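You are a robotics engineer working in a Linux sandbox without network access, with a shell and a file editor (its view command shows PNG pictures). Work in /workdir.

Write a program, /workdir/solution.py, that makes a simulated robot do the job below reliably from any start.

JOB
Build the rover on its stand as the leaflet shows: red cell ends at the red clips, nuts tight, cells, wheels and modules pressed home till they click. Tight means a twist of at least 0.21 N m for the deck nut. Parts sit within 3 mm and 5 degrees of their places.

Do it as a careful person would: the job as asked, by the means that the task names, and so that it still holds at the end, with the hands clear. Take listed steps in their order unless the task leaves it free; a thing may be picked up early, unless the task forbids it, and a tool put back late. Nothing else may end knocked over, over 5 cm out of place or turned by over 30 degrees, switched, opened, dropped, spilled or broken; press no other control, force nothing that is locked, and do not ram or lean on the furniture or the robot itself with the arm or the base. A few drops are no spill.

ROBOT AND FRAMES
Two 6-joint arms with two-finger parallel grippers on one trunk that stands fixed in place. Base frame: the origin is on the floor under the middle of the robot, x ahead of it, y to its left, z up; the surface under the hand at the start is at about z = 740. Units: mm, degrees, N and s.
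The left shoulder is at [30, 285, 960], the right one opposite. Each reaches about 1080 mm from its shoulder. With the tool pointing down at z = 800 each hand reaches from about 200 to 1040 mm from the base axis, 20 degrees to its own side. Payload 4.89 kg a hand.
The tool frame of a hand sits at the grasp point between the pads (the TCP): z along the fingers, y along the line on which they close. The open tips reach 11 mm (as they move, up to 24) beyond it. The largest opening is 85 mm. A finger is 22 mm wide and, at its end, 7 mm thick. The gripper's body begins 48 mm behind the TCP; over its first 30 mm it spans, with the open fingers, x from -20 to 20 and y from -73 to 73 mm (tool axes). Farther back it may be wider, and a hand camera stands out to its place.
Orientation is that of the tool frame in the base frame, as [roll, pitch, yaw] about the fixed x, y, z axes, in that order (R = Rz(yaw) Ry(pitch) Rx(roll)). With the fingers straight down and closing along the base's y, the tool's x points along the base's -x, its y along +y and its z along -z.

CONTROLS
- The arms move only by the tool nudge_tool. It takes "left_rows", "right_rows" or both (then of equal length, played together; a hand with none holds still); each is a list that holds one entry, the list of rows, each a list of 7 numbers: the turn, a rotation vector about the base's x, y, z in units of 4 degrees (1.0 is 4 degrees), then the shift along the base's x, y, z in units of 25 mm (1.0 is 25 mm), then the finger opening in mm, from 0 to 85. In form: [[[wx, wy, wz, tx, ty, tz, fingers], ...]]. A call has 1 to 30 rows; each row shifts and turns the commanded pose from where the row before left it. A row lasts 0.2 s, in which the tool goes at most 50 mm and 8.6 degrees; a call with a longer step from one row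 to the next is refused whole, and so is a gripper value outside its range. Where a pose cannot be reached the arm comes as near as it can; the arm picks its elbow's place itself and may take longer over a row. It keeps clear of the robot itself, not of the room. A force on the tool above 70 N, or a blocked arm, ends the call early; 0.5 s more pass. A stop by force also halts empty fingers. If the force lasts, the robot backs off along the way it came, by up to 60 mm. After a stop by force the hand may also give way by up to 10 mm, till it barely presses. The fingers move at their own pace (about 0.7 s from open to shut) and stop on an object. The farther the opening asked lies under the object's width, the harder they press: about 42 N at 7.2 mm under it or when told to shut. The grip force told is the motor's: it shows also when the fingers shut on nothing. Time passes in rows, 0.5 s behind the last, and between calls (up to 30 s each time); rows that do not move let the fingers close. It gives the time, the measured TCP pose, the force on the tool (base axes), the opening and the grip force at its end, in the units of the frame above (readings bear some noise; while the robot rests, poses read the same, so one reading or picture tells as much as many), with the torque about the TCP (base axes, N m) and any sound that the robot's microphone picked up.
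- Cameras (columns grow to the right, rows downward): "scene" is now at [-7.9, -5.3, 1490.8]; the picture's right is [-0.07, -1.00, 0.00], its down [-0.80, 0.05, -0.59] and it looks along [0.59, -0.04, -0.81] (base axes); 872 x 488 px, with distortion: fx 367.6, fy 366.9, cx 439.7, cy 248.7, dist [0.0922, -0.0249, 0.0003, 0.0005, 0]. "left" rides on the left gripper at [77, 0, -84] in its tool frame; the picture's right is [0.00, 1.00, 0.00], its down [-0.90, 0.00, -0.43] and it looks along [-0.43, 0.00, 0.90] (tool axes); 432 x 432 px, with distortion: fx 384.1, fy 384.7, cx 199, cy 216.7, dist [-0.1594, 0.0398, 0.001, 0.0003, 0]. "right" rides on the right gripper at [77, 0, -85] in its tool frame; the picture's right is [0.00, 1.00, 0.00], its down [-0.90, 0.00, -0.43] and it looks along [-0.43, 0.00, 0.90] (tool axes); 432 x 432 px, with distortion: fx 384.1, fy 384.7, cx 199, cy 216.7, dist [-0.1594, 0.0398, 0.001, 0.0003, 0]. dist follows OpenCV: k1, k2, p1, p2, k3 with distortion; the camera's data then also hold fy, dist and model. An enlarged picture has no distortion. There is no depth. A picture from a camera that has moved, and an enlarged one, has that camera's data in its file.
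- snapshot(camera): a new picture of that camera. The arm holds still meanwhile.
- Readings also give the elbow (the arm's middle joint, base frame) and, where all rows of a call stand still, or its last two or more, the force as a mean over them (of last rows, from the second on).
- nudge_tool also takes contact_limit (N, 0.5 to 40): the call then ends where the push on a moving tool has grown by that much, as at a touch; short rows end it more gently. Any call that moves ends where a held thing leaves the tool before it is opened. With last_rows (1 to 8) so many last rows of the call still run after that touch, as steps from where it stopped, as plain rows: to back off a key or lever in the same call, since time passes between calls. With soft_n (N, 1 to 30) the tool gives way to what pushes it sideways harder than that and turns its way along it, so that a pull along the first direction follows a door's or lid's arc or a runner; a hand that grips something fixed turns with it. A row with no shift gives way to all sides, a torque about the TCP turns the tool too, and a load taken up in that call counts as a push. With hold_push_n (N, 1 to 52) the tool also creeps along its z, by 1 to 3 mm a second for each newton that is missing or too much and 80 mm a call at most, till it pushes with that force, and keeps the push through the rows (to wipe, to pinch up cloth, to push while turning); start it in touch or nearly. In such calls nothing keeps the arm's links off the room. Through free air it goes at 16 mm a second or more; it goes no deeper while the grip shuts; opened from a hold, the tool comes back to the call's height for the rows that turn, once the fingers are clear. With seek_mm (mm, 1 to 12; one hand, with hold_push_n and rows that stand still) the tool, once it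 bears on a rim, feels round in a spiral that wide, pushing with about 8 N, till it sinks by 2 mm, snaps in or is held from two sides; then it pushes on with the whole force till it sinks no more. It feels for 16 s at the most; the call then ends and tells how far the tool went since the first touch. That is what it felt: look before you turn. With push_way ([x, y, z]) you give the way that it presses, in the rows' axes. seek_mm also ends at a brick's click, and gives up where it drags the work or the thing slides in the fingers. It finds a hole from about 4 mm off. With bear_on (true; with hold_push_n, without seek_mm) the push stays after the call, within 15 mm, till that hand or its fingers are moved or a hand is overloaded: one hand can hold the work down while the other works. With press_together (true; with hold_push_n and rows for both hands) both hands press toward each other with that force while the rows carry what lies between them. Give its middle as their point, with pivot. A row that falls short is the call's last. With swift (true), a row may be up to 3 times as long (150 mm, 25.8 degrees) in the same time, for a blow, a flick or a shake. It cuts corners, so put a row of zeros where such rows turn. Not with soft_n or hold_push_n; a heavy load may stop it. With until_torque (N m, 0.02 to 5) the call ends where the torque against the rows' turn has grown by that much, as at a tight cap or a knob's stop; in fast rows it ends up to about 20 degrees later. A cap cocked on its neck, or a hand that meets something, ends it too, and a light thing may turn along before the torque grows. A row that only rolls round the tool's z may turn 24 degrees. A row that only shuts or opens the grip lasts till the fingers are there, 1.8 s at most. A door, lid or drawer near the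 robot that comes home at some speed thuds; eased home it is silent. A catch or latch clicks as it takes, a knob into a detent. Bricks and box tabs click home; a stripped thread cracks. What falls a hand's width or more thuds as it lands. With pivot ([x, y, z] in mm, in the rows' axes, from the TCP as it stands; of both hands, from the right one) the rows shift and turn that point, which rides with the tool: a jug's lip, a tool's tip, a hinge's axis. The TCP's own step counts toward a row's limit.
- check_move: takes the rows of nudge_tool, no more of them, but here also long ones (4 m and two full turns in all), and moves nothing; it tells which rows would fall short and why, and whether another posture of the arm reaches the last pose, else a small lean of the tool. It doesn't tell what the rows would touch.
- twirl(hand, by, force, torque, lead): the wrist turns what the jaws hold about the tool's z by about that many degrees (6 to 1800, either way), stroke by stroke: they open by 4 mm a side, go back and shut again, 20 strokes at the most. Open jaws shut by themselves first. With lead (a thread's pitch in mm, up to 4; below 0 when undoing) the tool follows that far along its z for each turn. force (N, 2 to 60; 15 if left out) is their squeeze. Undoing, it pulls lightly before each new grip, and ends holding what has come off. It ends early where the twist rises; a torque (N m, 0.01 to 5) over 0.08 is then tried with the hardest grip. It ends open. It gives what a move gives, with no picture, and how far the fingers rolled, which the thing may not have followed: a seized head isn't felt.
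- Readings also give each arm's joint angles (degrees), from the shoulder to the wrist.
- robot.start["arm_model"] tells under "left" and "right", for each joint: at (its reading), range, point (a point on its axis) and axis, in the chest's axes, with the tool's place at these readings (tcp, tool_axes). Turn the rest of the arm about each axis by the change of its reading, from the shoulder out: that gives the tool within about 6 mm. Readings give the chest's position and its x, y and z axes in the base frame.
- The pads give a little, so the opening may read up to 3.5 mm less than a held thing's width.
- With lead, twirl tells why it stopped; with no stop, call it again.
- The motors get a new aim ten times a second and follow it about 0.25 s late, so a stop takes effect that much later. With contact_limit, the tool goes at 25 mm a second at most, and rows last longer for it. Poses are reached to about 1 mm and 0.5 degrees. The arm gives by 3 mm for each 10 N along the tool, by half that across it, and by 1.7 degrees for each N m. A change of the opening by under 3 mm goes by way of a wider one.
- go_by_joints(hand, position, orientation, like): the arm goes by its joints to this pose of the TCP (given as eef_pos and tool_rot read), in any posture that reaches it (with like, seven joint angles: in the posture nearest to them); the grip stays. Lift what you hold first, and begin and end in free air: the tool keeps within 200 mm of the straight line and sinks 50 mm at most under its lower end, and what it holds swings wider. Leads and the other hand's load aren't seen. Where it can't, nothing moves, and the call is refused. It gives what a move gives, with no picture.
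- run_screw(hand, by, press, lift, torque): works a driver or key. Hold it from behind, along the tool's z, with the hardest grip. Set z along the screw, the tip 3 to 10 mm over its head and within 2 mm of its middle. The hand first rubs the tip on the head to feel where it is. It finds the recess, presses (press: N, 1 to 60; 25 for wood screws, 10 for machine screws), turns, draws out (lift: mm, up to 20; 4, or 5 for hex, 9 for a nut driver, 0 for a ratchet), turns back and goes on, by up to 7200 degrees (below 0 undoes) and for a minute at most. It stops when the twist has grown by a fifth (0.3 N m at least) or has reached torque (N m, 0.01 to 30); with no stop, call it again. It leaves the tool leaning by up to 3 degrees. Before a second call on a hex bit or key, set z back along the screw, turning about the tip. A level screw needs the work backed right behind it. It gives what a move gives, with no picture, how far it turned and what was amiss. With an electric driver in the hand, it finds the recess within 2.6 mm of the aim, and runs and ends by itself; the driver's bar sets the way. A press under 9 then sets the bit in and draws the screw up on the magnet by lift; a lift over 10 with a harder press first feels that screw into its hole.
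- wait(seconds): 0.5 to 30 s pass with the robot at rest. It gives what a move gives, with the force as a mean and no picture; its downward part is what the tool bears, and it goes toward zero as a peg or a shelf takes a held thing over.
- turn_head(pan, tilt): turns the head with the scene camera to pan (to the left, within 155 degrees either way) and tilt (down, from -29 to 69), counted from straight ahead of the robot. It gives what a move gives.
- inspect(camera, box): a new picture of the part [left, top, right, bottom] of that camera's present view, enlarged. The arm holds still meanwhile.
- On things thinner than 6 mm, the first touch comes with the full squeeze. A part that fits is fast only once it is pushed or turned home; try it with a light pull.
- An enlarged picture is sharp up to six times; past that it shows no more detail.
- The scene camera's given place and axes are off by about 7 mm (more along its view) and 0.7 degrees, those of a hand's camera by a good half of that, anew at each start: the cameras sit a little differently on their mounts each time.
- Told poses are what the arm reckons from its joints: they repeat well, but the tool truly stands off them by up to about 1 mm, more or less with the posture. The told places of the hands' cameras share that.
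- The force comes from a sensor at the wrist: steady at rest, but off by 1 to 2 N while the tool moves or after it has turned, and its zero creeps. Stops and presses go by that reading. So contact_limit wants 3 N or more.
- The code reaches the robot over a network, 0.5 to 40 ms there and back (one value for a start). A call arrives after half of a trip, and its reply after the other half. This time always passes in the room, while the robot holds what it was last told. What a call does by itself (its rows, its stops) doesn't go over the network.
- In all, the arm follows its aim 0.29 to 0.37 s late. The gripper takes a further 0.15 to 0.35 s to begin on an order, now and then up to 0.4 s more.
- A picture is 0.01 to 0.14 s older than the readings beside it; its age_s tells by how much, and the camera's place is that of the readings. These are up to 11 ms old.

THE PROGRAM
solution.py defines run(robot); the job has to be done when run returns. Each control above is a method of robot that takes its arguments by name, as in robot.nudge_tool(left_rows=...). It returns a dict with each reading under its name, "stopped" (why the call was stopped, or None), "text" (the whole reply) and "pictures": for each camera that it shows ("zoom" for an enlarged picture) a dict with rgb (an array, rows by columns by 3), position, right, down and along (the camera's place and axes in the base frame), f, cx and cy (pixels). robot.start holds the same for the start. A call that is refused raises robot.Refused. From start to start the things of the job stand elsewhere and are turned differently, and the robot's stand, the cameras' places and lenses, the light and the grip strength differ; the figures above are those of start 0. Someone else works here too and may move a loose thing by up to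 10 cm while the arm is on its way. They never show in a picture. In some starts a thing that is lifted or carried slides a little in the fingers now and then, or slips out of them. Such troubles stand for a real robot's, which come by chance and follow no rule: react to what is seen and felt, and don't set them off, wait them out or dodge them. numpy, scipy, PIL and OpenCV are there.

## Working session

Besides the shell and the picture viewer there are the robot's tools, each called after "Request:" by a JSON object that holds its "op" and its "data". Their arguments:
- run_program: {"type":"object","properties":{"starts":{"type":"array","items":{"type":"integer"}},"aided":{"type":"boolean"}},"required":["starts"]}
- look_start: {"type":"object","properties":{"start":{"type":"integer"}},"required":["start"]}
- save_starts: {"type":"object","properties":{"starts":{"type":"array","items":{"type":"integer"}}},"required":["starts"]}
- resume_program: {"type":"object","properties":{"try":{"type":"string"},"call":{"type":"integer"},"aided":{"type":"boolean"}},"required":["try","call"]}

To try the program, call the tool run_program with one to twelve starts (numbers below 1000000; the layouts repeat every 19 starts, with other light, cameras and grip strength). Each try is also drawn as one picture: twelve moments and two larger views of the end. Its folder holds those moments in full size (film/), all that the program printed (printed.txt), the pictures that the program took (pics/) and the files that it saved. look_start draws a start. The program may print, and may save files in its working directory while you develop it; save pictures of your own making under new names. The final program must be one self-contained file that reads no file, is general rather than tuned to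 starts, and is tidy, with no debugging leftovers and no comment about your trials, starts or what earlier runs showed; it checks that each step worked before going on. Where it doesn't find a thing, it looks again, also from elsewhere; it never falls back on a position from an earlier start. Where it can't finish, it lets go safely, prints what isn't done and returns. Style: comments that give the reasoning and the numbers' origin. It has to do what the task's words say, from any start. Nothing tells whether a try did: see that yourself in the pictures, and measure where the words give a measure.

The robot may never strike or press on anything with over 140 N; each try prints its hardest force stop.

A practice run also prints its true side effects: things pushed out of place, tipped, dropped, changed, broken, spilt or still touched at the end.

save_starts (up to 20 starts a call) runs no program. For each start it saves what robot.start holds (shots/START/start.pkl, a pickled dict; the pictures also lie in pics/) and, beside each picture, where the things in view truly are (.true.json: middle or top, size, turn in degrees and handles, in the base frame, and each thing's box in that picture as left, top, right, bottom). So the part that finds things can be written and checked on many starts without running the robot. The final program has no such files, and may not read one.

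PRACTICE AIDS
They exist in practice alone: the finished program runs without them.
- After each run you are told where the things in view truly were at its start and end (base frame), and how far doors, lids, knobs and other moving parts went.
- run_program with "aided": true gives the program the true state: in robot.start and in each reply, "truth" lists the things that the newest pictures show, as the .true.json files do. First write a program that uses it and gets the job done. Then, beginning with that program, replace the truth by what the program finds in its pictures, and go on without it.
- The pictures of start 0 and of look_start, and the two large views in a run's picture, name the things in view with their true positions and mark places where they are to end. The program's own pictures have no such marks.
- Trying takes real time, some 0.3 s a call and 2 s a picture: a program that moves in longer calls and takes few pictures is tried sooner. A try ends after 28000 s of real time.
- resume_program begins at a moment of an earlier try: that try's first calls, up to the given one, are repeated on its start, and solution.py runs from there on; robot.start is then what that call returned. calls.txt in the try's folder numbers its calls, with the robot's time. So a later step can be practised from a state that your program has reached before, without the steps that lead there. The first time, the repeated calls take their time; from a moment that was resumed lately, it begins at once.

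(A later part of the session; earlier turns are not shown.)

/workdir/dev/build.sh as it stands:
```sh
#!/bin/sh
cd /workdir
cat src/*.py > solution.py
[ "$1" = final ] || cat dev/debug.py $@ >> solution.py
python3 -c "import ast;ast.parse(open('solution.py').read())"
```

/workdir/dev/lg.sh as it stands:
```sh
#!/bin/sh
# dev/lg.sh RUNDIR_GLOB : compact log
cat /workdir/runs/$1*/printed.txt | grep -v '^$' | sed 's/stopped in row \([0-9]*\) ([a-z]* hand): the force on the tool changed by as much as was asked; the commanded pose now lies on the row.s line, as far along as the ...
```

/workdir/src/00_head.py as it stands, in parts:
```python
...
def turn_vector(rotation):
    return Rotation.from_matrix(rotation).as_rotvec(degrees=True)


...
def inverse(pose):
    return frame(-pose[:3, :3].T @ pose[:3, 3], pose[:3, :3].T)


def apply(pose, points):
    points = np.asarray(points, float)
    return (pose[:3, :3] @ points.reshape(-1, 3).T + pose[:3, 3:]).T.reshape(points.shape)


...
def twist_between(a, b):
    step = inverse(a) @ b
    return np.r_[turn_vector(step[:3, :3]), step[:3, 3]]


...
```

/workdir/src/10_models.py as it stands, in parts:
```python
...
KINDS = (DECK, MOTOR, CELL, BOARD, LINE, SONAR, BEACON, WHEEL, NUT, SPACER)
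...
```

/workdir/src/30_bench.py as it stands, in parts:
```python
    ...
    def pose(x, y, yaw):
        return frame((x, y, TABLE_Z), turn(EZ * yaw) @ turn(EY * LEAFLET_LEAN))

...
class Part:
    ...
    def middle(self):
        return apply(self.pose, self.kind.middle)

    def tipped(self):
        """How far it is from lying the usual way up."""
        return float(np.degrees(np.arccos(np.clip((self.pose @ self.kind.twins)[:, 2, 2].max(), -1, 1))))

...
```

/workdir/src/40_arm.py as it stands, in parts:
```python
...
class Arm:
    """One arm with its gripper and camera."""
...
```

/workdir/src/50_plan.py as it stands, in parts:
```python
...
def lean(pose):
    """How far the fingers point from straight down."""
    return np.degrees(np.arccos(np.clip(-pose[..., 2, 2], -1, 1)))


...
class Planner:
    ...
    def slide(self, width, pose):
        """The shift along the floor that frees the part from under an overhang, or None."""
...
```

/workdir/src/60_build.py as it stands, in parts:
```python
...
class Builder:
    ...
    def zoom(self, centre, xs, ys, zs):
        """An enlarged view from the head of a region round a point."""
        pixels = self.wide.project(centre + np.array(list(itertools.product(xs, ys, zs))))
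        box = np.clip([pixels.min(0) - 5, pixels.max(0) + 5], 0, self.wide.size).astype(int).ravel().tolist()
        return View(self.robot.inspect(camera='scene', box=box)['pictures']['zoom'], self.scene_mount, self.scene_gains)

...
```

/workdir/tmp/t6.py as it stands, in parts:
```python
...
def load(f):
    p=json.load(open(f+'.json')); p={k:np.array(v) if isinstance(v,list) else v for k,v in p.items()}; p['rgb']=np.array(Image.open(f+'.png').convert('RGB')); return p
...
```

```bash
        self.kind, self.pose, self.travel, self.slant, self.catch, self.way = kind, pose, travel, slant, catch, way
"""),
("self.travel, self.slant, self.push, rover","self.travel, self.slant, self.catch, rover"),
("""            if joints is None or (self.floor + self.things).distances(arm.links(joints)).min() < 65:""",
 """            if joints is None or not arm.clears(joints, self.floor + self.things, arm.other.parked):"""),
("""        return (max(0, 3 - room),)
""","""        # A camera that looks along the way in sees the errors that matter, those across it.
        sight = unit(pose[:3, 3] - (pose @ arm.camera)[:3, 3])
        return (max(0, 3 - room) + 4 * max(0, 0.7 - sight @ place.way),)
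"""))
E
cat > src/60_build.py <<'E'


# ------------------------------------------------------------------------------------ the build

PITCH, TIGHT = 1.25, 0.3        # the studs are M8; the twist (N m) has a margin over the 0.21 asked
PUSH = 9                        # enough for every click; the mat slides from 11 N, a gripped part from 15
ATTEMPTS = 8                    # for each part


def places():
    """The places in the order of the leaflet's steps, in the rover's frame."""
    studs, corners = (STUD_X, -STUD_X), [(x, side) for side in (1, -1) for x in (STUD_X, -STUD_X)]
    return [
        *(Place(SPACER, frame((x, 0, 10)), 50, 60, 25) for x in studs),
        *(Place(CELL, frame((x, 0, 9)), 20, 0) for x in (CELL_X, -CELL_X)),
        Place(LINE, frame((-105.2, 0, 0)), 14, 0),
        *(Place(MOTOR, frame((x, side * POCKET_Y, 10), turn(EZ * (90 - 90 * side))), 15, 15, 4) for x, side in corners),
        Place(DECK, frame((0, 0, DECK_Z)), 30, 15, 8),
        *(Place(NUT, frame((x, 0, DECK_TOP + 7)), 24, 0, 13) for x in studs),
        *(Place(WHEEL, frame((x, side * 65, 10), turn(EX * 90)), 20, 60, way=-side * EY) for x, side in corners),
        Place(BOARD, frame((0, 0, DECK_TOP)), 14, 0),
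        Place(BEACON, frame((94, 0, DECK_TOP)), 14, 0),
        Place(SONAR, frame((-94, 0, DECK_TOP)), 14, 0),
    ]


class Builder:
    def __init__(self, robot):
        self.robot, self.readings = robot, dict(robot.start)
        self.arms = [Arm(robot, side, self.readings) for side in ('left', 'right')]     # the busy one first
        self.arms[0].other, self.arms[1].other = self.arms[::-1]
        self.bench = self.wide = self.held = None       # held: the plan by which the load was taken
        self.scene_mount, self.scene_gains = np.eye(4), np.ones(3)
        self.failed = []

    # ---- getting about

    def is_free(self, arm, way):
        """Whether the hand, its load and the arm keep clear of everything along a route."""
        # The floor counts as 36 mm higher: a part not yet seen may stand that tall.
        obstacles = self.bench.things() + FLOOR.at(shifted(self.bench.rover, 36 * EZ))
        width, neighbour = arm.width if arm.load else max(arm.width, arm.opening), arm.other.body(arm.other.joints)
        return all(clearance(obstacles, width, pose) >= 7 and arm.clears(joints, obstacles, neighbour)
                   and (not arm.load or gap(obstacles, arm.load.kind, pose @ arm.load.pose) >= 7)
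                   for pose, joints in way)

    def find_way(self, arm, goal):
        """Routes up, across and down to a pose, or None.  A load is carried low, in case it slips."""
        start = arm.pose
        for height, detour in itertools.product((20, 40, 60, 85, 120, 170, 240), (0, 1, 2)):
            corners = [shifted(pose, EZ * max(0, self.bench.rover[2, 3] + height - pose[2, 3])) for pose in (start, goal)]
            if detour == 1:                             # set the hand upright for the way across
                corners[1:1] = [frame(pose[:3, 3], swing(pose[:3, 2], -EZ) @ pose[:3, :3]) for pose in corners]
            if detour == 2:                             # go by the middle of the table
                middle = self.bench.rover[:3, 3] + (-60, 100 * arm.sign, height)
                corners.insert(1, frame(middle, swing(start[:3, 2], -EZ) @ start[:3, :3]))
            legs, joints = [], arm.joints
            for a, b in zip([start, *corners], [*corners, goal]):
                legs.append(arm.route(a, b, joints, 30))
                if legs[-1] is None:
                    break
                joints = legs[-1][-1][1]
            if legs[-1] and self.is_free(arm, sum(legs[1:-1], [])):
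                return [[pose for pose, _ in leg] for leg in legs]
        return None

    def travel(self, arm, goal, opening=None):
        legs = self.find_way(arm, goal)
        if not legs:
            raise Trouble(f'there is no free way for the {arm.side} arm')
        for number, leg in enumerate(legs):
            if number == 1 and opening is not None:
                arm.opening = opening
            if number == 1 or np.abs(twist_between(arm.pose, leg[-1])).max() > 2:
                arm.follow(leg)

    def use(self, arm):
        """Clear the table for one arm: the other waits out to its side."""
        if np.linalg.norm(arm.other.pose[:3, 3] - arm.other.aside[:3, 3]) > 20:
            self.travel(arm.other, arm.other.aside)
        self.arms = [arm, arm.other]

    def raise_hands(self):
        """Both hands high and ahead of their shoulders, where they hide nothing from the head."""
        for arm in self.arms:
            goal = frame((560, arm.sign * 330, 1150), pointing())
            if self.bench:
                self.travel(arm, goal)
            else:
                arm.line(goal)

    # ---- looking

    def zoom(self, centre, xs, ys, zs):
        """An enlarged view from the head of a region round a point."""
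        pixels = self.wide.project(centre + np.array(list(itertools.product(xs, ys, zs))))
        box = np.clip([pixels.min(0) - 5, pixels.max(0) + 5], 0, self.wide.size).astype(int).ravel().tolist()
        return View(self.robot.inspect(camera='scene', box=box)['pictures']['zoom'], self.scene_mount, self.scene_gains)

    def overview(self):
        """Views of the mat's two halves and of the table round them."""
        return [self.zoom(self.bench.rover[:3, 3], (-280, 230), (-60 * side, 540 * side), (TABLE_Z, 0)) for side in (1, -1)]

    def find_rover(self):
        """Find the chassis and the leaflet from the head, turning it if need be; give the view."""
        for head in (None, (0, 55), (25, 55), (-25, 55), (0, 40)):
            if head:
                self.robot.turn_head(pan=head[0], tilt=head[1])
            self.wide = View(self.robot.snapshot(camera='scene')['pictures']['scene'])
            spots = self.wide.on_level(blobs(self.wide, PLATE, None), PLATE_HEIGHT)
            for spot in spots[np.linalg.norm(spots[:, :2] - (600, 0), axis=1) < 400][:2]:
                view = self.zoom(spot, (-150, 400), (-250, 250), (TABLE_Z, 120))
                rover, score = find_chassis(view)
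                if score > LIKELY:
                    self.scene_gains = mat_gains(view, rover)
                    view.balance(self.scene_gains)
                    self.bench = Bench(rover, find_leaflet(view, rover))
                    return view
        raise Trouble('the chassis is not to be seen')

    def touch_plate(self, arm):
        """Feel the height of the plate with shut fingers, in its bare middle."""
        above = frame(self.bench.rover[:3, 3] + EZ * (fingertip(0) + 20), self.bench.rover[:3, :3] @ pointing())
        self.travel(arm, above, opening=0)
        if not arm.feel(shifted(above, -40 * EZ), step=2):
            raise Trouble('the plate was not felt')
        height = arm.pose[2, 3] - fingertip(0)
        arm.line(shifted(arm.pose, 60 * EZ))
        return height

    def calibrate_hand(self, arm, first):
        """Find how a hand's camera sits, from views of the chassis; the first hand also places the rover.

        Turning the hand between views tells the camera's place from the rover's; shifting it tells their turns apart.
        """
        self.use(arm)
        rover, views = self.bench.rover, []
        spread = (0.3, 0.3, 2, 20, 20, 3) if first else (0.1, 0.1, 0.1, 0.7, 0.7, 0.7)
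        for distance, y, yaw, tilt in ((300, 0, 0, -20), (240, 70, 0, 10), (240, -70, 0, 10), (240, 0, -75 * arm.sign, 0),
                                       (240, 0, 75 * arm.sign, 0), (240, 0, 150 * arm.sign, -10)):
            pose = arm.facing(rover[:3, 3] + y * EY, distance, pointing(yaw, tilt))
            if not self.find_way(arm, pose):
                continue
            self.travel(arm, pose, opening=85)
            views.append(arm.look())
            if len(views) == 1:
                arm.gains = mat_gains(views[0], rover)
                views[0].balance(arm.gains)
                seen, score = find_chassis(views[0])
                rover = seen if score > LIKELY else rover
            rover, arm.mount, match = calibrate(views, rover, self.bench.rover, spread, (12, 9, 6, 4, 2.5, 1.5))
        if first and match > 0.3:
            self.bench.rover = rover
            self.bench.rover = shifted(rover, EZ * (self.touch_plate(arm) - rover[2, 3]))
            spread = (0.3, 0.3, 2, 20, 20, 0.05)
        rover, arm.mount, match = calibrate(views, rover, self.bench.rover, spread, (3, 2, 1.5, 1, 0.7))
        if match < 0.3:
            raise Trouble(f'the {arm.side} camera does not make out the chassis')
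        if first:
            self.bench.rover = rover
        return views

    def prepare(self):
        """Find the rover, calibrate the three cameras on it and find all parts."""
        self.raise_hands()
        views = [self.find_rover(), *self.overview()]
        seen = self.bench.rover
        for arm in self.arms:                           # clear of the other arm's work, and of the walls
            arm.aside = frame((350, seen[1, 3] + arm.sign * 500, 1050), pointing())
            arm.parked = arm.body(arm.solve(arm.aside))
        self.arms.sort(key=lambda arm: -arm.sign * seen[1, 3])
        close = [view for k, arm in enumerate(list(self.arms)) for view in self.calibrate_hand(arm, k == 0)]
        for view in views:
            view.pose = shifted(view.pose, self.bench.rover[:3, 3] - seen[:3, 3])
        self.scene_mount = calibrate(views, self.bench.rover, self.bench.rover, (0.01,) * 6, (4, 3, 2, 1.5, 1), 2)[1]
        self.bench.leaflet = find_leaflet(views[0], self.bench.rover)
        self.bench.search(views[1:])
        self.bench.search(close[1::2])
        self.hunt(KINDS, lambda: not any(map(self.bench.missing, KINDS)))

    def survey(self):
        """Look over the whole table again from the head, and give up parts that have plainly gone."""
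        self.raise_hands()
        views = self.overview()
        self.bench.follow_rover(views, None, 16)
        for part in list(self.bench.loose):
            others = self.bench.things(but=part).near(part.middle(), 200)
            spread = resting_spread(part.pose, part.kind, 2, 2)
            scores = [settle([view], part.kind, part.pose, others, spread)[1]
                      for view in views if shown(view, part.kind, part.pose, others) > 0.8]
            if max(scores, default=1) < 0.1:
                self.bench.lose(part)
        return views

    def peer(self, point, distance, yaws=(0, 60, -60, 120, -120)):
        """A view of a point through one hand's camera, in a list; empty if no hand gets there."""
        arms = sorted(self.arms, key=lambda arm: -arm.sign * (point[1] - self.bench.rover[1, 3]) - 150 * (arm is self.arms[0]))
        for yaw, tilt, arm in itertools.product(yaws, (5, -20, 25), arms):
            pose = arm.facing(point, distance, pointing(yaw, tilt))
            joints = arm.solve(pose)
            if joints is not None and arm.clears(joints, self.bench.things(), arm.other.parked):
                self.use(arm)
                if self.find_way(arm, pose):
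                    self.travel(arm, pose, opening=85)
                    return [arm.look()]
        return []

    def hunt(self, kinds, enough):
        """Look for missing parts: at the doubtful places, from the head, then all over the table."""
        grid = [(x, side * y, MAT_Z) for side in (1, -1) for y in (110, 330, 550) for x in (-190, -10, 170)]
        visited = []
        for spot in [None, *apply(self.bench.rover, grid)]:
            for _ in range(3 if spot is None else 1):
                doubts = [part for part in self.bench.doubts if part.kind in kinds and self.bench.missing(part.kind)
                          and not any(part.kind is other.kind and part.overlaps(other) for other in visited)]
                if doubts and not enough():
                    visited.append(max(doubts, key=lambda part: part.score))
                    self.bench.search(self.peer(visited[-1].middle(), 280 if visited[-1].score == 1 else 200))
            if enough():
                break
            self.bench.search(self.survey() if spot is None else self.peer(spot, 260))
        self.bench.doubts = [part for part in self.bench.doubts if self.bench.missing(part.kind) and part not in visited]

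    # ---- choosing

    def choose(self, place):
        """The best plan among the loose parts of that kind, or None."""
        best = None
        for part in sorted(self.bench.parts(place.kind), key=lambda p: np.linalg.norm(p.middle() - place.pose[:3, 3])):
            plan = Planner(self.bench, part, self.failed).plan(place, self.arms)
            if plan and (best is None or plan.cost < best.cost):
                best = plan
            if best and best.cost < 8 + place.slant / 5:
                break
        return best

    def relay(self, part):
        """A plan that lays a part out in the open, as nearly the right way up as may be, or None."""
        kind, planner = part.kind, Planner(self.bench, part, self.failed)
        spots = apply(self.bench.rover, [(x, y, MAT_Z) for x in range(-160, 101, 20) for y in range(-380, 381, 20)])
        obstacles = self.bench.things() + planner.floor.only(FLOOR.paints == WOOD)
        room = np.minimum(obstacles.distances(spots).min(0), self.bench.on_mat(spots) + 30) - kind.radius
        costs = np.linalg.norm(spots - part.middle(), axis=1) + np.abs(spots[:, 1]) + 15 * np.maximum(0, 60 - room)
        for up, spot in itertools.product(kind.ups, spots[np.argsort(costs)[[0, 8]]]):
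            pose = kind.resting(up, 0, spot)
            if up is kind.ups[0] or Part(kind, pose).tipped() < part.tipped() - 30:
                turns = [inverse(pose) @ kind.resting(up, yaw, spot) @ twin for yaw in range(0, 360, 30) for twin in kind.twins]
                turns = np.unique(np.round(turns, 4) + 0.0, axis=0)
                plan = planner.plan(Place(kind, pose, 12, 60, turns=turns), self.arms)
                if plan:
                    return plan
        return None

    def make_room(self, kind):
        """No part of this kind can go straight to its place: lay one out, or else one that is in its way."""
        parts = self.bench.parts(kind)
        near = [other for other in self.bench.loose for part in parts
                if other.kind is not kind and gap(other.solid(), kind, part.pose) < 35]
        for part in parts + near:
            plan = self.relay(part)
            if plan:
                plan = self.take(plan)
                return self.lay(plan.arm, plan.put)
        for part in parts:                              # it may have been seen wrongly from afar
            for view in self.peer(part.middle(), 170, np.roll((0, 60, -60, 120, -120), len(self.failed))):
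                self.bench.measure(view, part)
        self.failed.append((None, np.eye(4)))
        raise Trouble(f'there is no way to grasp the {kind.name}')

    # ---- handling

    def take(self, plan):
        """Look at the part from just above it and grasp it; give the plan as it was carried out."""
        arm, part = plan.arm, plan.part
        self.use(arm)
        self.failed.append((arm, plan.pick))
        for _ in range(4):
            self.travel(arm, plan.hover, plan.opening)
            view = arm.look()
            if not self.bench.measure(view, part):
                self.failed.pop()
                raise Trouble(f'the {part.kind.name} is not where it was')
            for other in list(self.bench.loose):
                if other is not part and gap(other.solid(), part.kind, part.pose) < 45:
                    self.bench.measure(view, other)
            self.bench.search([view])
            plan = Planner(self.bench, part, self.failed[:-1]).plan(plan.place, [arm], hovering=True)
            if not plan:
                raise Trouble(f'the {part.kind.name} cannot be grasped as it lies')
            if turned(plan.hover, arm.pose) < 8 and np.linalg.norm(plan.hover[:3, 3] - arm.pose[:3, 3]) < 12:
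                break
        else:
            self.travel(arm, plan.hover, plan.opening)
        if arm.opening != plan.opening:
            arm.grip(plan.opening)
        arm.trim(plan.hover, 0.4)
        if arm.feel(plan.pick, step=3) and np.linalg.norm(arm.pose[:3, 3] - plan.pick[:3, 3]) > 2:
            raise Trouble(f'something is in the way to the {part.kind.name}')
        # The pads centre the part and square it up; only the other errors of the hand's pose stay.
        hand = twisted(plan.pick, twist_between(plan.pick, arm.pose) * (0, 1, 0, 1, 0, 1))
        arm.grip(plan.width - 10)
        if not plan.fits(arm.width):
            raise Trouble(f'the {part.kind.name} is not in the fingers')
        self.bench.loose.remove(part)
        arm.load, self.held = Part(part.kind, inverse(hand) @ part.pose), plan
        if plan.slide.any():
            arm.line(shifted(arm.pose, plan.slide), 6)
        return plan

    def let_go(self, arm):
        """Open a little and draw the fingers back; give the part as it should lie now."""
        part, arm.load = Part(arm.load.kind, arm.pose @ arm.load.pose), None
        arm.grip(arm.width + PLAY)
        arm.line(backed(arm.pose, HOVER), 8)
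        return part

    def lay(self, arm, pose):
        """Set the load down with the hand at about that pose; a touch tells the height."""
        self.travel(arm, shifted(pose, 14 * EZ))
        arm.feel(shifted(pose, -3 * EZ), step=1.5)
        part = self.let_go(arm)
        self.bench.loose.append(part)
        self.bench.measure(arm.look(), part)

    def sight(self, arm):
        """Measure the load in the fingers and the rover in one picture, so that the camera's errors cancel."""
        view, load, built = arm.look(), arm.load, self.bench.built().at(self.bench.rover)
        kind, taken, shaded = load.kind, arm.pose @ load.pose, view.shaded()
        shaded.set_mat(MAT.at(self.bench.rover))
        # How deep it sits is known from the grasp far better than one picture can tell.
        spread = stiffness_of(load.pose, kind, (0.5, 2, 0.7, 1.5, 0.7, 0.2))
        best = Part(kind, *settle([shaded], kind, taken, built, spread, (3, 2, 1.5, 1, 0.7, 0.5)))
        if best.score < LIKELY or np.linalg.norm(best.middle() - apply(taken, kind.middle)) > 1.6 or turned(best.pose, taken) > 3:
            # It has slid: downward most likely, and it may have swivelled between the pads.
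            closing, found = arm.pose[:3, 1], [Part(kind, best.pose, 0.85 * best.score)]
            level = frame(arm.pose[:3, 3] + fingertip(arm.width) * arm.pose[:3, 2],
                          np.array([unit(np.cross(closing, EZ)), closing, EZ]).T)
            for drop, swivel in itertools.product((0, 4, 8), (0, -15, 15)):
                guess = frame(-drop * EZ, turn(swivel * EY)) @ inverse(level) @ taken
                spread = stiffness_of(guess, kind, (1, 10, 1, 1, 0.7, 3))
                found.append(Part(kind, *settle([shaded], kind, level @ guess, built, spread, (4, 3, 2, 1.5, 1, 0.7, 0.5))))
            best = max(found, key=lambda part: part.score)
        if best.score < 0.1:
            raise Trouble(f'the {kind.name} is not seen in the fingers')
        load.pose, load.score = inverse(arm.pose) @ best.pose, best.score
        if self.bench.follow_rover([view], best.solid(), 4) < LIKELY:
            if self.bench.follow_rover([view], best.solid(), 16) < LIKELY:
                raise Trouble('the rover is not where it was')

    def insert(self, arm, place, put):
        """Bring the load home from just short of its place; give whether it may be let go."""
        def short():
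            return (put[:3, 3] - arm.pose[:3, 3]) @ place.way

        arm.trim(place.short(put, place.travel - 2))
        arm.clicked = False
        arm.feel(place.short(put, -1), step=1.2)
        if place.catch:
            if short() > (place.catch if place.kind is NUT else 1.5):
                arm.press(place.way, 8, seek_mm=4)
            return short() < place.catch
        for force, options in ((PUSH, {}), (PUSH, {'seek_mm': 4}), (PUSH + 5, {})):
            if arm.clicked and (options or force > PUSH):
                break
            arm.press(place.way, force, **options)
        return arm.clicked

    def tighten(self, arm):
        """Run down the nut between the fingers till it takes the twist; give whether it does."""
        arm.load = None
        arm.grip(arm.width + PLAY)
        arm.line(backed(arm.pose, 2))                   # the open fingers must pass over the peg and the header
        for _ in range(5):                              # the thread is six turns long, and a call does two or three
            stopped = arm.call('twirl', hand=arm.side, by=1800, lead=PITCH, torque=TIGHT)['stopped']
            if stopped:
                break
        arm.opening = arm.width
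        arm.line(backed(arm.pose, HOVER), 8)
        return bool(stopped) and 'twist' in stopped

    def inspect(self, arm, part):
        """Measure a part just fitted; give it as it really sits, in the base frame, and whether that is right."""
        kind, views = part.kind, [arm.look()]
        for again in (True, False):
            self.bench.follow_rover(views[-1:], part.solid().at(self.bench.rover), 4)
            wanted, built = self.bench.rover @ part.pose, self.bench.built().at(self.bench.rover)
            # Its stud or pocket holds it sideways; what can go wrong is its height and its tilt.
            spread = stiffness_of(part.pose, kind, (5, 5, 2, 0.5, 0.5, 3))
            seen = Part(kind, *settle(views, kind, wanted, built, spread, (5, 4, 2.5, 1.5, 1, 0.7)))
            right = seen.score > 0.12 and np.linalg.norm(seen.pose[:3, 3] - wanted[:3, 3]) < 1.8 and turned(seen.pose, wanted) < 4
            if right or not again:
                return seen, right
            views += self.peer(apply(wanted, kind.middle), 170, (60, -60, 0))

    def seat(self, plan, place):
        """Fit the load in a place of the rover."""
        arm, kind = plan.arm, place.kind
        target = inverse(plan.place.at(inverse(self.bench.rover)).pose) @ inverse(self.bench.rover) @ plan.put @ inverse(plan.pick) @ plan.part.pose
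        target = place.pose @ target
        self.travel(arm, plan.place.short(plan.put, place.travel))
        for _ in range(3):
            self.sight(arm)
            there, put = place.at(self.bench.rover), self.bench.rover @ target @ inverse(arm.load.pose)
            if turned(put, plan.put) > 5 and Planner(self.bench, plan.part).entry(plan.width, there, put) < 0.5:
                raise Trouble(f'the {kind.name} sits too crooked in the fingers')
            if self.insert(arm, there, put):
                break
            arm.line(there.short(put, place.travel), 4)
        else:
            raise Trouble(f'the {kind.name} does not go home')
        part = Part(kind, target)
        if kind is NUT:
            if not self.tighten(arm):
                print('a nut did not take the twist')
        else:
            self.let_go(arm)
        if place.catch:
            seen, right = self.inspect(arm, part)
            if not right:
                self.bench.loose.append(seen)
                raise Trouble(f'the {kind.name} does not sit right')
        self.bench.fitted.append(part)

    def recover(self):
        """After a mishap: set down what the hand still holds, and draw it back."""
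        arm = self.arms[0]
        arm.grip(arm.opening)                           # empty fingers close now
        if arm.load and self.held.fits(arm.width):
            return self.lay(arm, shifted(self.held.pick, self.held.slide))
        if arm.load:
            self.bench.lose(Part(arm.load.kind, arm.pose @ arm.load.pose))
            arm.load = None
        arm.grip(max(arm.opening, arm.width + PLAY))
        if arm.pose[2, 3] < self.bench.rover[2, 3] + 80:
            arm.line(backed(arm.pose, HOVER), 8)

    def mount(self, place):
        """Find a part for this place and fit it, going about it anew after each mishap."""
        kind, self.failed = place.kind, []
        for attempt in range(ATTEMPTS):
            try:
                if attempt:
                    self.recover()
                self.hunt([kind], lambda: self.bench.parts(kind))
                if not self.bench.parts(kind):
                    break
                plan = self.choose(place.at(self.bench.rover))
                if plan:
                    return self.seat(self.take(plan), place)
                self.make_room(kind)
            except Trouble as trouble:
                print(f'{kind.name}: {trouble}')
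        raise Trouble(f'no {kind.name} could be fitted')

    def build(self):
        todo = places()
        try:
            self.prepare()
            while todo:
                self.mount(todo[0])
                todo.pop(0)
            print('The rover is built.')
        except (Trouble, self.robot.Refused) as trouble:
            print(f'Giving up: {trouble}.  Not done:', ', '.join(place.kind.name for place in todo))
        for step in ([self.recover] if todo and self.bench else []) + [self.raise_hands]:
            try:
                step()
            except (Trouble, self.robot.Refused) as trouble:
                print(f'While clearing the hands: {trouble}')


def run(robot):
    Builder(robot).build()
E
python3 - <<'E'
p='/workdir/src/50_plan.py'; s=open(p).read()
s=s.replace("""        self.hover = backed(pick, HOVER)
""","""        self.hover = backed(pick, HOVER)
        self.turn = inverse(place.pose) @ put @ inverse(pick) @ part.pose      # which of the place's turns it is

    def fits(self, width):
        \"\"\"Whether that reading of the opening means the part is held; the pads give up to 3.5 mm.\"\"\"
        return -4.5 < width - self.width < 2.5
""")
open(p,'w').write(s)
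p='/workdir/src/60_build.py'; s=open(p).read()
a=s.index("        arm, kind = plan.arm, place.kind\n"); b=s.index("        self.travel(arm, plan.place.short(plan.put")
s=s[:a]+"        arm, kind, target = plan.arm, place.kind, place.pose @ plan.turn\n"+s[b:]
open(p,'w').write(s)
E
cat > dev/t_fake.py <<'E'
# kinematic dry run of the whole build on true/surveyed layouts: python3 dev/t_fake.py starts...
exec(open('/workdir/dev/load.py').read())
import os
NAME={'deck spacer':SPACER,'battery cell':CELL,'gear motor':MOTOR,'top deck':DECK,'deck nut':NUT,'rover wheel':WHEEL,'controller board':BOARD}
class R:
    Refused=KeyError
def play(self,poses,**o):
    j=self.joints
    for p in poses:
        j2=self.solve(p,j)
        if j2 is None: print('  !! unreachable',self.side,fmt(p)); break
        j=j2
    R.t+=len(poses)*.2+.5
    r=self.readings; s=self.side; p=poses[-1]
    r[s+'_eef_pos']=p[:3,3]; r[s+'_tool_rot']=Rotation.from_matrix(p[:3,:3]).as_euler('xyz',degrees=True); r[s+'_joint angles']=np.insert(j,2,0)
    r[s+'_width']=self.opening+10 if (self.load or sys._getframe(2).f_code.co_name=='take' and self.opening==R.w-10) else self.opening
    if 'hold_push_n' in o: self.clicked=True
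Arm.play=play; Arm.look=lambda s:None; Arm.call=lambda s,*a,**k:{'stopped':'twist'}
Bench.measure=lambda s,v,p:True; Bench.search=lambda s,v:None
Builder.sight=lambda s,a:None; Builder.inspect=lambda s,a,p:(p,True); Builder.hunt=lambda *a:None
_take=Builder.take
def take(s,P):
    R.w=P.width; yaw=lambda T: round(np.degrees(np.arctan2(-T[1,0], -T[0,0])))
    if V or P.cost>9+P.place.slant/5 or P.place.travel==12: print(f'  {P.part.kind.name}{" RELAY"*(P.place.travel==12)} cost {P.cost:.1f} {P.arm.side} w{P.width} o{P.opening} lean {lean(P.pick):.0f}/{lean(P.put):.0f} yaw {yaw(P.pick)}/{yaw(P.put)} slide {P.slide.round(0)} at {apply(inverse(s.bench.rover),P.part.middle()).round()} tip {P.part.tipped():.0f}')
    return _take(s,P)
Builder.take=take
V='-v' in sys.argv
def layout(s):
    f=sorted(glob.glob(f'/workdir/benches/{s%19}.pkl'))
    if f: return bench_from(pickle.load(open(f[0],'rb')))
    T=json.load(open(glob.glob(f'/workdir/shots/{s}/pics/*scene*.true.json')[0])); T=T if isinstance(T,list) else T['things']
    o=np.array([t['centre'] for t in T if 'motor' in t['name']]).mean(0)+(107.5,0,21)
    b=Bench(frame(o),frame((200,0,TABLE_Z),turn(EY*30)))
    for t in T:
        k=NAME.get(t['name'])
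        if k:
            c=np.array(t['centre']); yaw={CELL:t['yaw']+90,MOTOR:0 if c[1]<o[1] else 180,DECK:t['yaw']+90,BOARD:t['yaw']+90}.get(k,0)
            b.loose.append(Part(k,k.resting(EZ,yaw,np.r_[c[:2],max(740,t['foot_top_z'][0])])))
    for k,x,y in((LINE,40,-130),(SONAR,0,300),(BEACON,-30,-330)): b.loose.append(Part(k,k.resting(EZ,40,o+(x,y,MAT_Z))))
    return b
def dry(s,b=None):
    r=R(); r.start=pickle.load(open(f'/workdir/shots/{s}/start.pkl','rb')); R.t=0; R.w=0; B=Builder(r); t=time.time()
    def prepare():
        B.raise_hands(); B.bench=b or layout(s)
        for arm in B.arms:
            arm.aside = frame((350, B.bench.rover[1, 3] + arm.sign * 500, 1050), pointing()); arm.parked = arm.body(arm.solve(arm.aside))
    B.prepare=prepare; print('start',s); B.build(); print(f'  sim {R.t:.0f}s cpu {time.time()-t:.0f}s'); return B
if __name__=='__main__':
    for s in sys.argv[1:]:
        if s!='-v': dry(int(s))
E
export OMP_NUM_THREADS=1; timeout 500 python3 dev/t_fake.py -v 5 2>&1 | cut -c1-200 | tail -40
```

```text
start 5
  spacer cost 4.9 right w16 o32 lean 0/0 yaw 0/0 slide [0. 0. 0.] at [-96. -92. -21.] tip 0
  spacer cost 3.1 right w16 o32 lean 0/0 yaw 0/0 slide [0. 0. 0.] at [-231.  -46.  -31.] tip 0
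  cell cost 7.5 right w18 o28 lean 0/0 yaw -44/-90 slide [0. 0. 0.] at [ 35.  88. -22.] tip 0
  cell cost 5.2 left w18 o34 lean 0/0 yaw 46/90 slide [0. 0. 0.] at [122. 234. -22.] tip 0
  line sensor cost 6.0 right w16 o32 lean 0/0 yaw -50/-90 slide [0. 0. 0.] at [  40. -130.  -25.] tip 0
  motor cost 7.5 right w20 o36 lean 0/0 yaw 90/-90 slide [0. 0. 0.] at [-80. 162. -21.] tip 0
  motor cost 6.7 right w20 o36 lean 0/0 yaw 90/-90 slide [0. 0. 0.] at [-135.  162.  -21.] tip 0
  motor cost 5.4 right w20 o36 lean 0/0 yaw -90/90 slide [0. 0. 0.] at [ -80. -162.  -21.] tip 0
  motor cost 5.1 right w20 o36 lean 0/0 yaw -90/90 slide [0. 0. 0.] at [-135. -162.  -21.] tip 0
  deck cost 3.8 right w54 o70 lean 0/0 yaw 90/0 slide [0. 0. 0.] at [ 100. -270.  -17.] tip 0
  nut cost 3.1 right w28 o44 lean 0/0 yaw 0/0 slide [0. 0. 0.] at [  -6. -118.  -24.] tip 0
  nut cost 2.5 right w28 o44 lean 0/0 yaw 0/0 slide [0. 0. 0.] at [ -57. -224.  -24.] tip 0
  wheel cost 15.9 left w56 o72 lean 45/45 yaw 0/-90 slide [0. 0. 0.] at [-115.  274.  -23.] tip 0
  wheel cost 14.9 left w56 o72 lean 45/45 yaw 0/-90 slide [0. 0. 0.] at [-115.  364.  -23.] tip 0
  wheel cost 15.3 right w56 o72 lean 45/45 yaw 0/90 slide [0. 0. 0.] at [-140. -254.  -23.] tip 0
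  wheel cost 14.7 right w56 o72 lean 45/45 yaw 0/90 slide [0. 0. 0.] at [-115. -366.  -23.] tip 0
  controller cost 4.2 left w44 o60 lean 0/0 yaw -23/0 slide [0. 0. 0.] at [ -7. 210. -20.] tip 0
  beacon cost 3.3 right w16 o32 lean 0/0 yaw -5/0 slide [0. 0. 0.] at [ -30. -330.  -18.] tip 0
  sonar cost 4.0 left w46 o62 lean 0/0 yaw 40/0 slide [0. 0. 0.] at [  0. 300. -14.] tip 0
The rover is built.
  sim 488s cpu 32s
```

```bash
cd /workdir && export OMP_NUM_THREADS=1; (timeout 560 python3 dev/t_fake.py 0 1 2 3 4 6 7 8 9 > tmp/f1.txt 2>&1 &  timeout 560 python3 dev/t_fake.py 10 11 12 13 14 15 16 17 18 > tmp/f2.txt 2>&1; wait); cat tmp/f1.txt tmp/f2.txt | grep -v "is built" | sed 's/slide \[0. 0. 0.\]//; s/  */ /g' | cut -c1-170 | uniq -c | head -90
```

```text
      1 start 0
      1  line sensor cost 9.7 right w56 o72 lean 0/0 yaw 40/0 at [ 40. -130. -25.] tip 0
      1  sim 512s cpu 45s
      1 start 1
      1  controller RELAY cost 12.7 left w56 o72 lean 15/15 yaw 23/0 slide [25. 0. 2.] at [ 86. 90. -20.] tip 0
      1  sim 537s cpu 33s
      1 start 2
      1  line sensor cost 12.0 right w16 o32 lean 0/0 yaw -50/-90 at [ 40. -130. -25.] tip 0
      1  sim 485s cpu 28s
      1 start 3
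      1  sim 495s cpu 39s
      1 start 4
      1  cell RELAY cost 10.4 left w65 o81 lean 0/0 yaw 10/0 at [ 24. 180. -26.] tip 0
      1  sim 525s cpu 26s
      1 start 6
      1  sim 490s cpu 27s
      1 start 7
      8 controller: there is no way to grasp the controller
      1 Giving up: no controller could be fitted. Not done: controller, beacon, sonar
      1  sim 482s cpu 36s
      1 start 8
      1  sim 492s cpu 28s
      1 start 9
      1  cell RELAY cost 10.4 left w65 o81 lean 0/0 yaw 0/0 at [168. 184. -32.] tip 0
      8 wheel: there is no way to grasp the wheel
      1 Giving up: no wheel could be fitted. Not done: wheel, controller, beacon, sonar
      1  sim 488s cpu 39s
      1 start 10
      1  sim 493s cpu 45s
      1 start 11
      1  cell RELAY cost 10.5 left w65 o81 lean 0/0 yaw 84/0 at [ 79. 74. -22.] tip 0
      1  sim 509s cpu 39s
      1 start 12
      1  line sensor cost 9.0 right w16 o32 lean 0/0 yaw -50/-90 at [ 40. -130. -25.] tip 0
      1  sim 498s cpu 26s
      1 start 13
      1  sim 500s cpu 30s
      1 start 14
      1  sim 496s cpu 25s
      1 start 15
      1  sim 497s cpu 26s
      1 start 16
      1  controller RELAY cost 9.1 right w44 o60 lean 15/15 yaw -87/0 slide [12. 0. 2.] at [101. 88. -20.] tip 0
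      1  sim 542s cpu 26s
      1 start 17
      1  cell RELAY cost 9.9 left w18 o34 lean 0/0 yaw -53/0 at [ 69. 214. -26.] tip 0
      1  sim 523s cpu 28s
      1 start 18
      1  cell RELAY cost 10.4 left w65 o81 lean 0/0 yaw 88/0 at [ 75. 76. -22.] tip 0
      1  line sensor cost 10.2 right w56 o62 lean 0/0 yaw 40/0 at [ 40. -130. -25.] tip 0
      1  sim 522s cpu 34s
```

```bash
cd /workdir && cat > dev/debug.py <<'E'


# ======================= development hooks (not part of the final program)
import pickle, time, traceback, sys
np.set_printoptions(precision=2, suppress=True, linewidth=200, legacy='1.25')
_B, _views, _t0, _calls, _truth, _print = [None], [], time.time(), [0], [None], print
def log(*a):
    b = _B[0]
    _print(f'[{b.readings["time_s"]:.0f} {time.time()-_t0:.0f}s c{_calls[0]}]', *[round(x, 2) if isinstance(x, float) else x for x in a], flush=True)
_notes = []
def print(*a): log('PRINT', *a); _notes.append(' '.join(map(str, a))[:110])
def fmt(T): return f"{T[:3,3]} r{turn_vector(T[:3,:3])}"
def _extra(reply):
    return ' | '.join(x for x in reply['text'].split('\n') if x and not x.startswith(('left_','right_','chest','head','time_s','left j','right j','truth')))
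_call = Arm.call
_goal = [None]
def call(self, control, **kw):
    r = _call(self, control, **kw); e = _extra(r)
    if e or r['stopped'] or 'hold_push_n' in kw:
        st = 'TOUCH' if 'as much as was asked' in str(r['stopped']) else str(r['stopped']).split('; the commanded')[0]
        off = '' if _goal[0] is None else f'off {self.pose[:3,3] - _goal[0][:3,3]}'
        log('   ', control[:5], *[f'{k[:4]}={v}' for k, v in kw.items() if 'rows' not in k and k not in ('push_way', 'hand')], off, 'F', self.force, 'w', self.width, st, '::', e.replace(str(r['stopped']), '')[:300])
    return r
Arm.call = call
def _snap():
    b = _B[0].bench
    return b and dict(rover=b.rover, leaflet=b.leaflet, loose=[(p.kind.name, p.pose, p.score) for p in b.loose], fitted=[(p.kind.name, p.pose) for p in b.fitted])
def _keep(v, tag, **more):
    _views.append(dict(tag=tag, view=v, before=_snap(), truth=_truth[0], **more)); return v
_look = Arm.look
def look(self):
    return _keep(_look(self), sys._getframe(1).f_code.co_name, side=self.side, tool=self.pose, width=self.width, gains=self.gains, load=self.load and (self.load.kind.name, self.load.pose))
Arm.look = look
_zoom = Builder.zoom
Builder.zoom = lambda self, *a: _keep(_zoom(self, *a), 'scene', gains=self.scene_gains)
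def _wrap(cls, name, show):
    f = getattr(cls, name)
    def g(self, *a, **k):
        pre = show(self, a, None, None); t = time.time()
        r = f(self, *a, **k); show(self, a, (r, time.time() - t), pre); return r
    setattr(cls, name, g)
def _m(self, a, r, pre):
    if r is None: return a[1].pose
    log(f'  v{len(_views)-1} measure', a[1].kind.name, r[0], a[1].score, 'at', apply(inverse(self.rover), a[1].middle()).round(1), 'moved', (a[1].middle() - apply(pre, a[1].kind.middle)).round(1), 'tipped', a[1].tipped())
    _views[-1].setdefault('fits', []).append((a[1].kind.name, a[1].pose))
_wrap(Bench, 'measure', _m)
def _p(self, a, r, pre):
    if r is None: return
    P = r[0]; yaw = lambda T: round(np.degrees(np.arctan2(-T[1,0], -T[0,0])))
    log(f'  plan {self.part.kind.name} {r[1]:.1f}s', P and f'cost {P.cost:.1f} {P.arm.side} w{P.width} o{P.opening} lean {lean(P.pick):.0f}/{lean(P.put):.0f} yaw {yaw(P.pick)}/{yaw(P.put)} mid {apply(inverse(P.pick), self.part.middle()).round(0)} slide {P.slide.round(0)}')
_wrap(Planner, 'plan', _p)
def _s(self, a, r, pre):
    arm = a[0]
    if r is None: return arm.load.pose, self.bench.rover
    k = arm.load.kind
    log(f'  v{len(_views)-1} sight', k.name, 'w', arm.width, 'score', arm.load.score, 'load moved', (apply(arm.load.pose, k.middle) - apply(pre[0], k.middle)).round(2), 'turned', turn_vector(arm.load.pose[:3,:3] @ pre[0][:3,:3].T).round(1), 'rover', twist_between(pre[1], self.bench.rover)[2:5].round(2))
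    _views[-1]['fits'] = [(k.name, arm.pose @ arm.load.pose)]; _views[-1]['rover'] = self.bench.rover
_wrap(Builder, 'sight', _s)
def _i(self, a, r, pre):
    _goal[0] = a[2] if r is None else None
    if r: log('  insert', a[1].kind.name, r[0], 'off', a[0].pose[:3,3] - a[2][:3,3])
_wrap(Builder, 'insert', _i)
def _c(self, a, r, pre):
    if r is None: return
    seen, right = r[0]; t = twist_between(self.bench.rover @ a[1].pose, seen.pose)
    log(f'  v{len(_views)-1} inspect', seen.kind.name, right, seen.score, t.round(1)); _views[-1]['fits'] = [(seen.kind.name, seen.pose)]; _views[-1]['rover'] = self.bench.rover
_wrap(Builder, 'inspect', _c)
_wrap(Builder, 'mount', lambda self, a, r, pre: r or log('====', a[0].kind.name))
_cal = calibrate
def calibrate(*a, **k):
    r = _cal(*a, **k); log('  calibrate', len(a[0]), fmt(r[0]), 'mount', fmt(r[1]), r[2]); return r
def _f(self, a, r, pre):
    if r is None: return len(self.loose)
    missing = [k.name for k in KINDS if self.missing(k)]
    if missing or self.loose[pre:]:
        log(f'  v{len(_views)-1} search {r[1]:.1f}s', *[f'{p.kind.name} {p.score:.2f}{apply(inverse(self.rover), p.middle()).round().astype(int)}' + ('T' if p.tipped() > 45 else '') for p in self.loose[pre:]], 'MISSING', missing)
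        _views[-1].setdefault('fits', []).extend((p.kind.name, p.pose) for p in self.loose[pre:])
_wrap(Bench, 'search', _f)
_init = Builder.__init__
def init(self, robot):
    class Counting:
        def __getattr__(s, name):
            x = getattr(robot, name)
            if not callable(x) or name == 'Refused': return x
            def f(**k):
                _calls[0] += 1; r = x(**k); _truth[0] = r.get('truth'); return r
            return f
    _B[0] = self; _init(self, Counting())
Builder.__init__ = init
_run = run
def run(robot):
    try:
        _run(robot)
        if _B[0].bench: _B[0].zoom(_B[0].bench.rover[:3, 3], (-125, 110), (-90, 90), (-20, 60))
    except Exception: traceback.print_exc(file=sys.stdout); _notes.append(traceback.format_exc()[-300:])
    for d in _views:
        v = d.pop('view'); d.update(rgb=v.raw, told=v.told, pose=v.pose, f=v.f, centre=v.centre)
    pickle.dump(_views, open('views.pkl', 'wb'))
    log('end')
    _print(' ' * 3000); _print(*_notes[-8:], sep='\n')
E
printf '#!/bin/sh\ncat /workdir/runs/$1*/printed.txt | grep -v "^ *$" | sed "s/  */ /g"\n' > dev/lg.sh; dev/build.sh && echo ok
```

```text
ok
```

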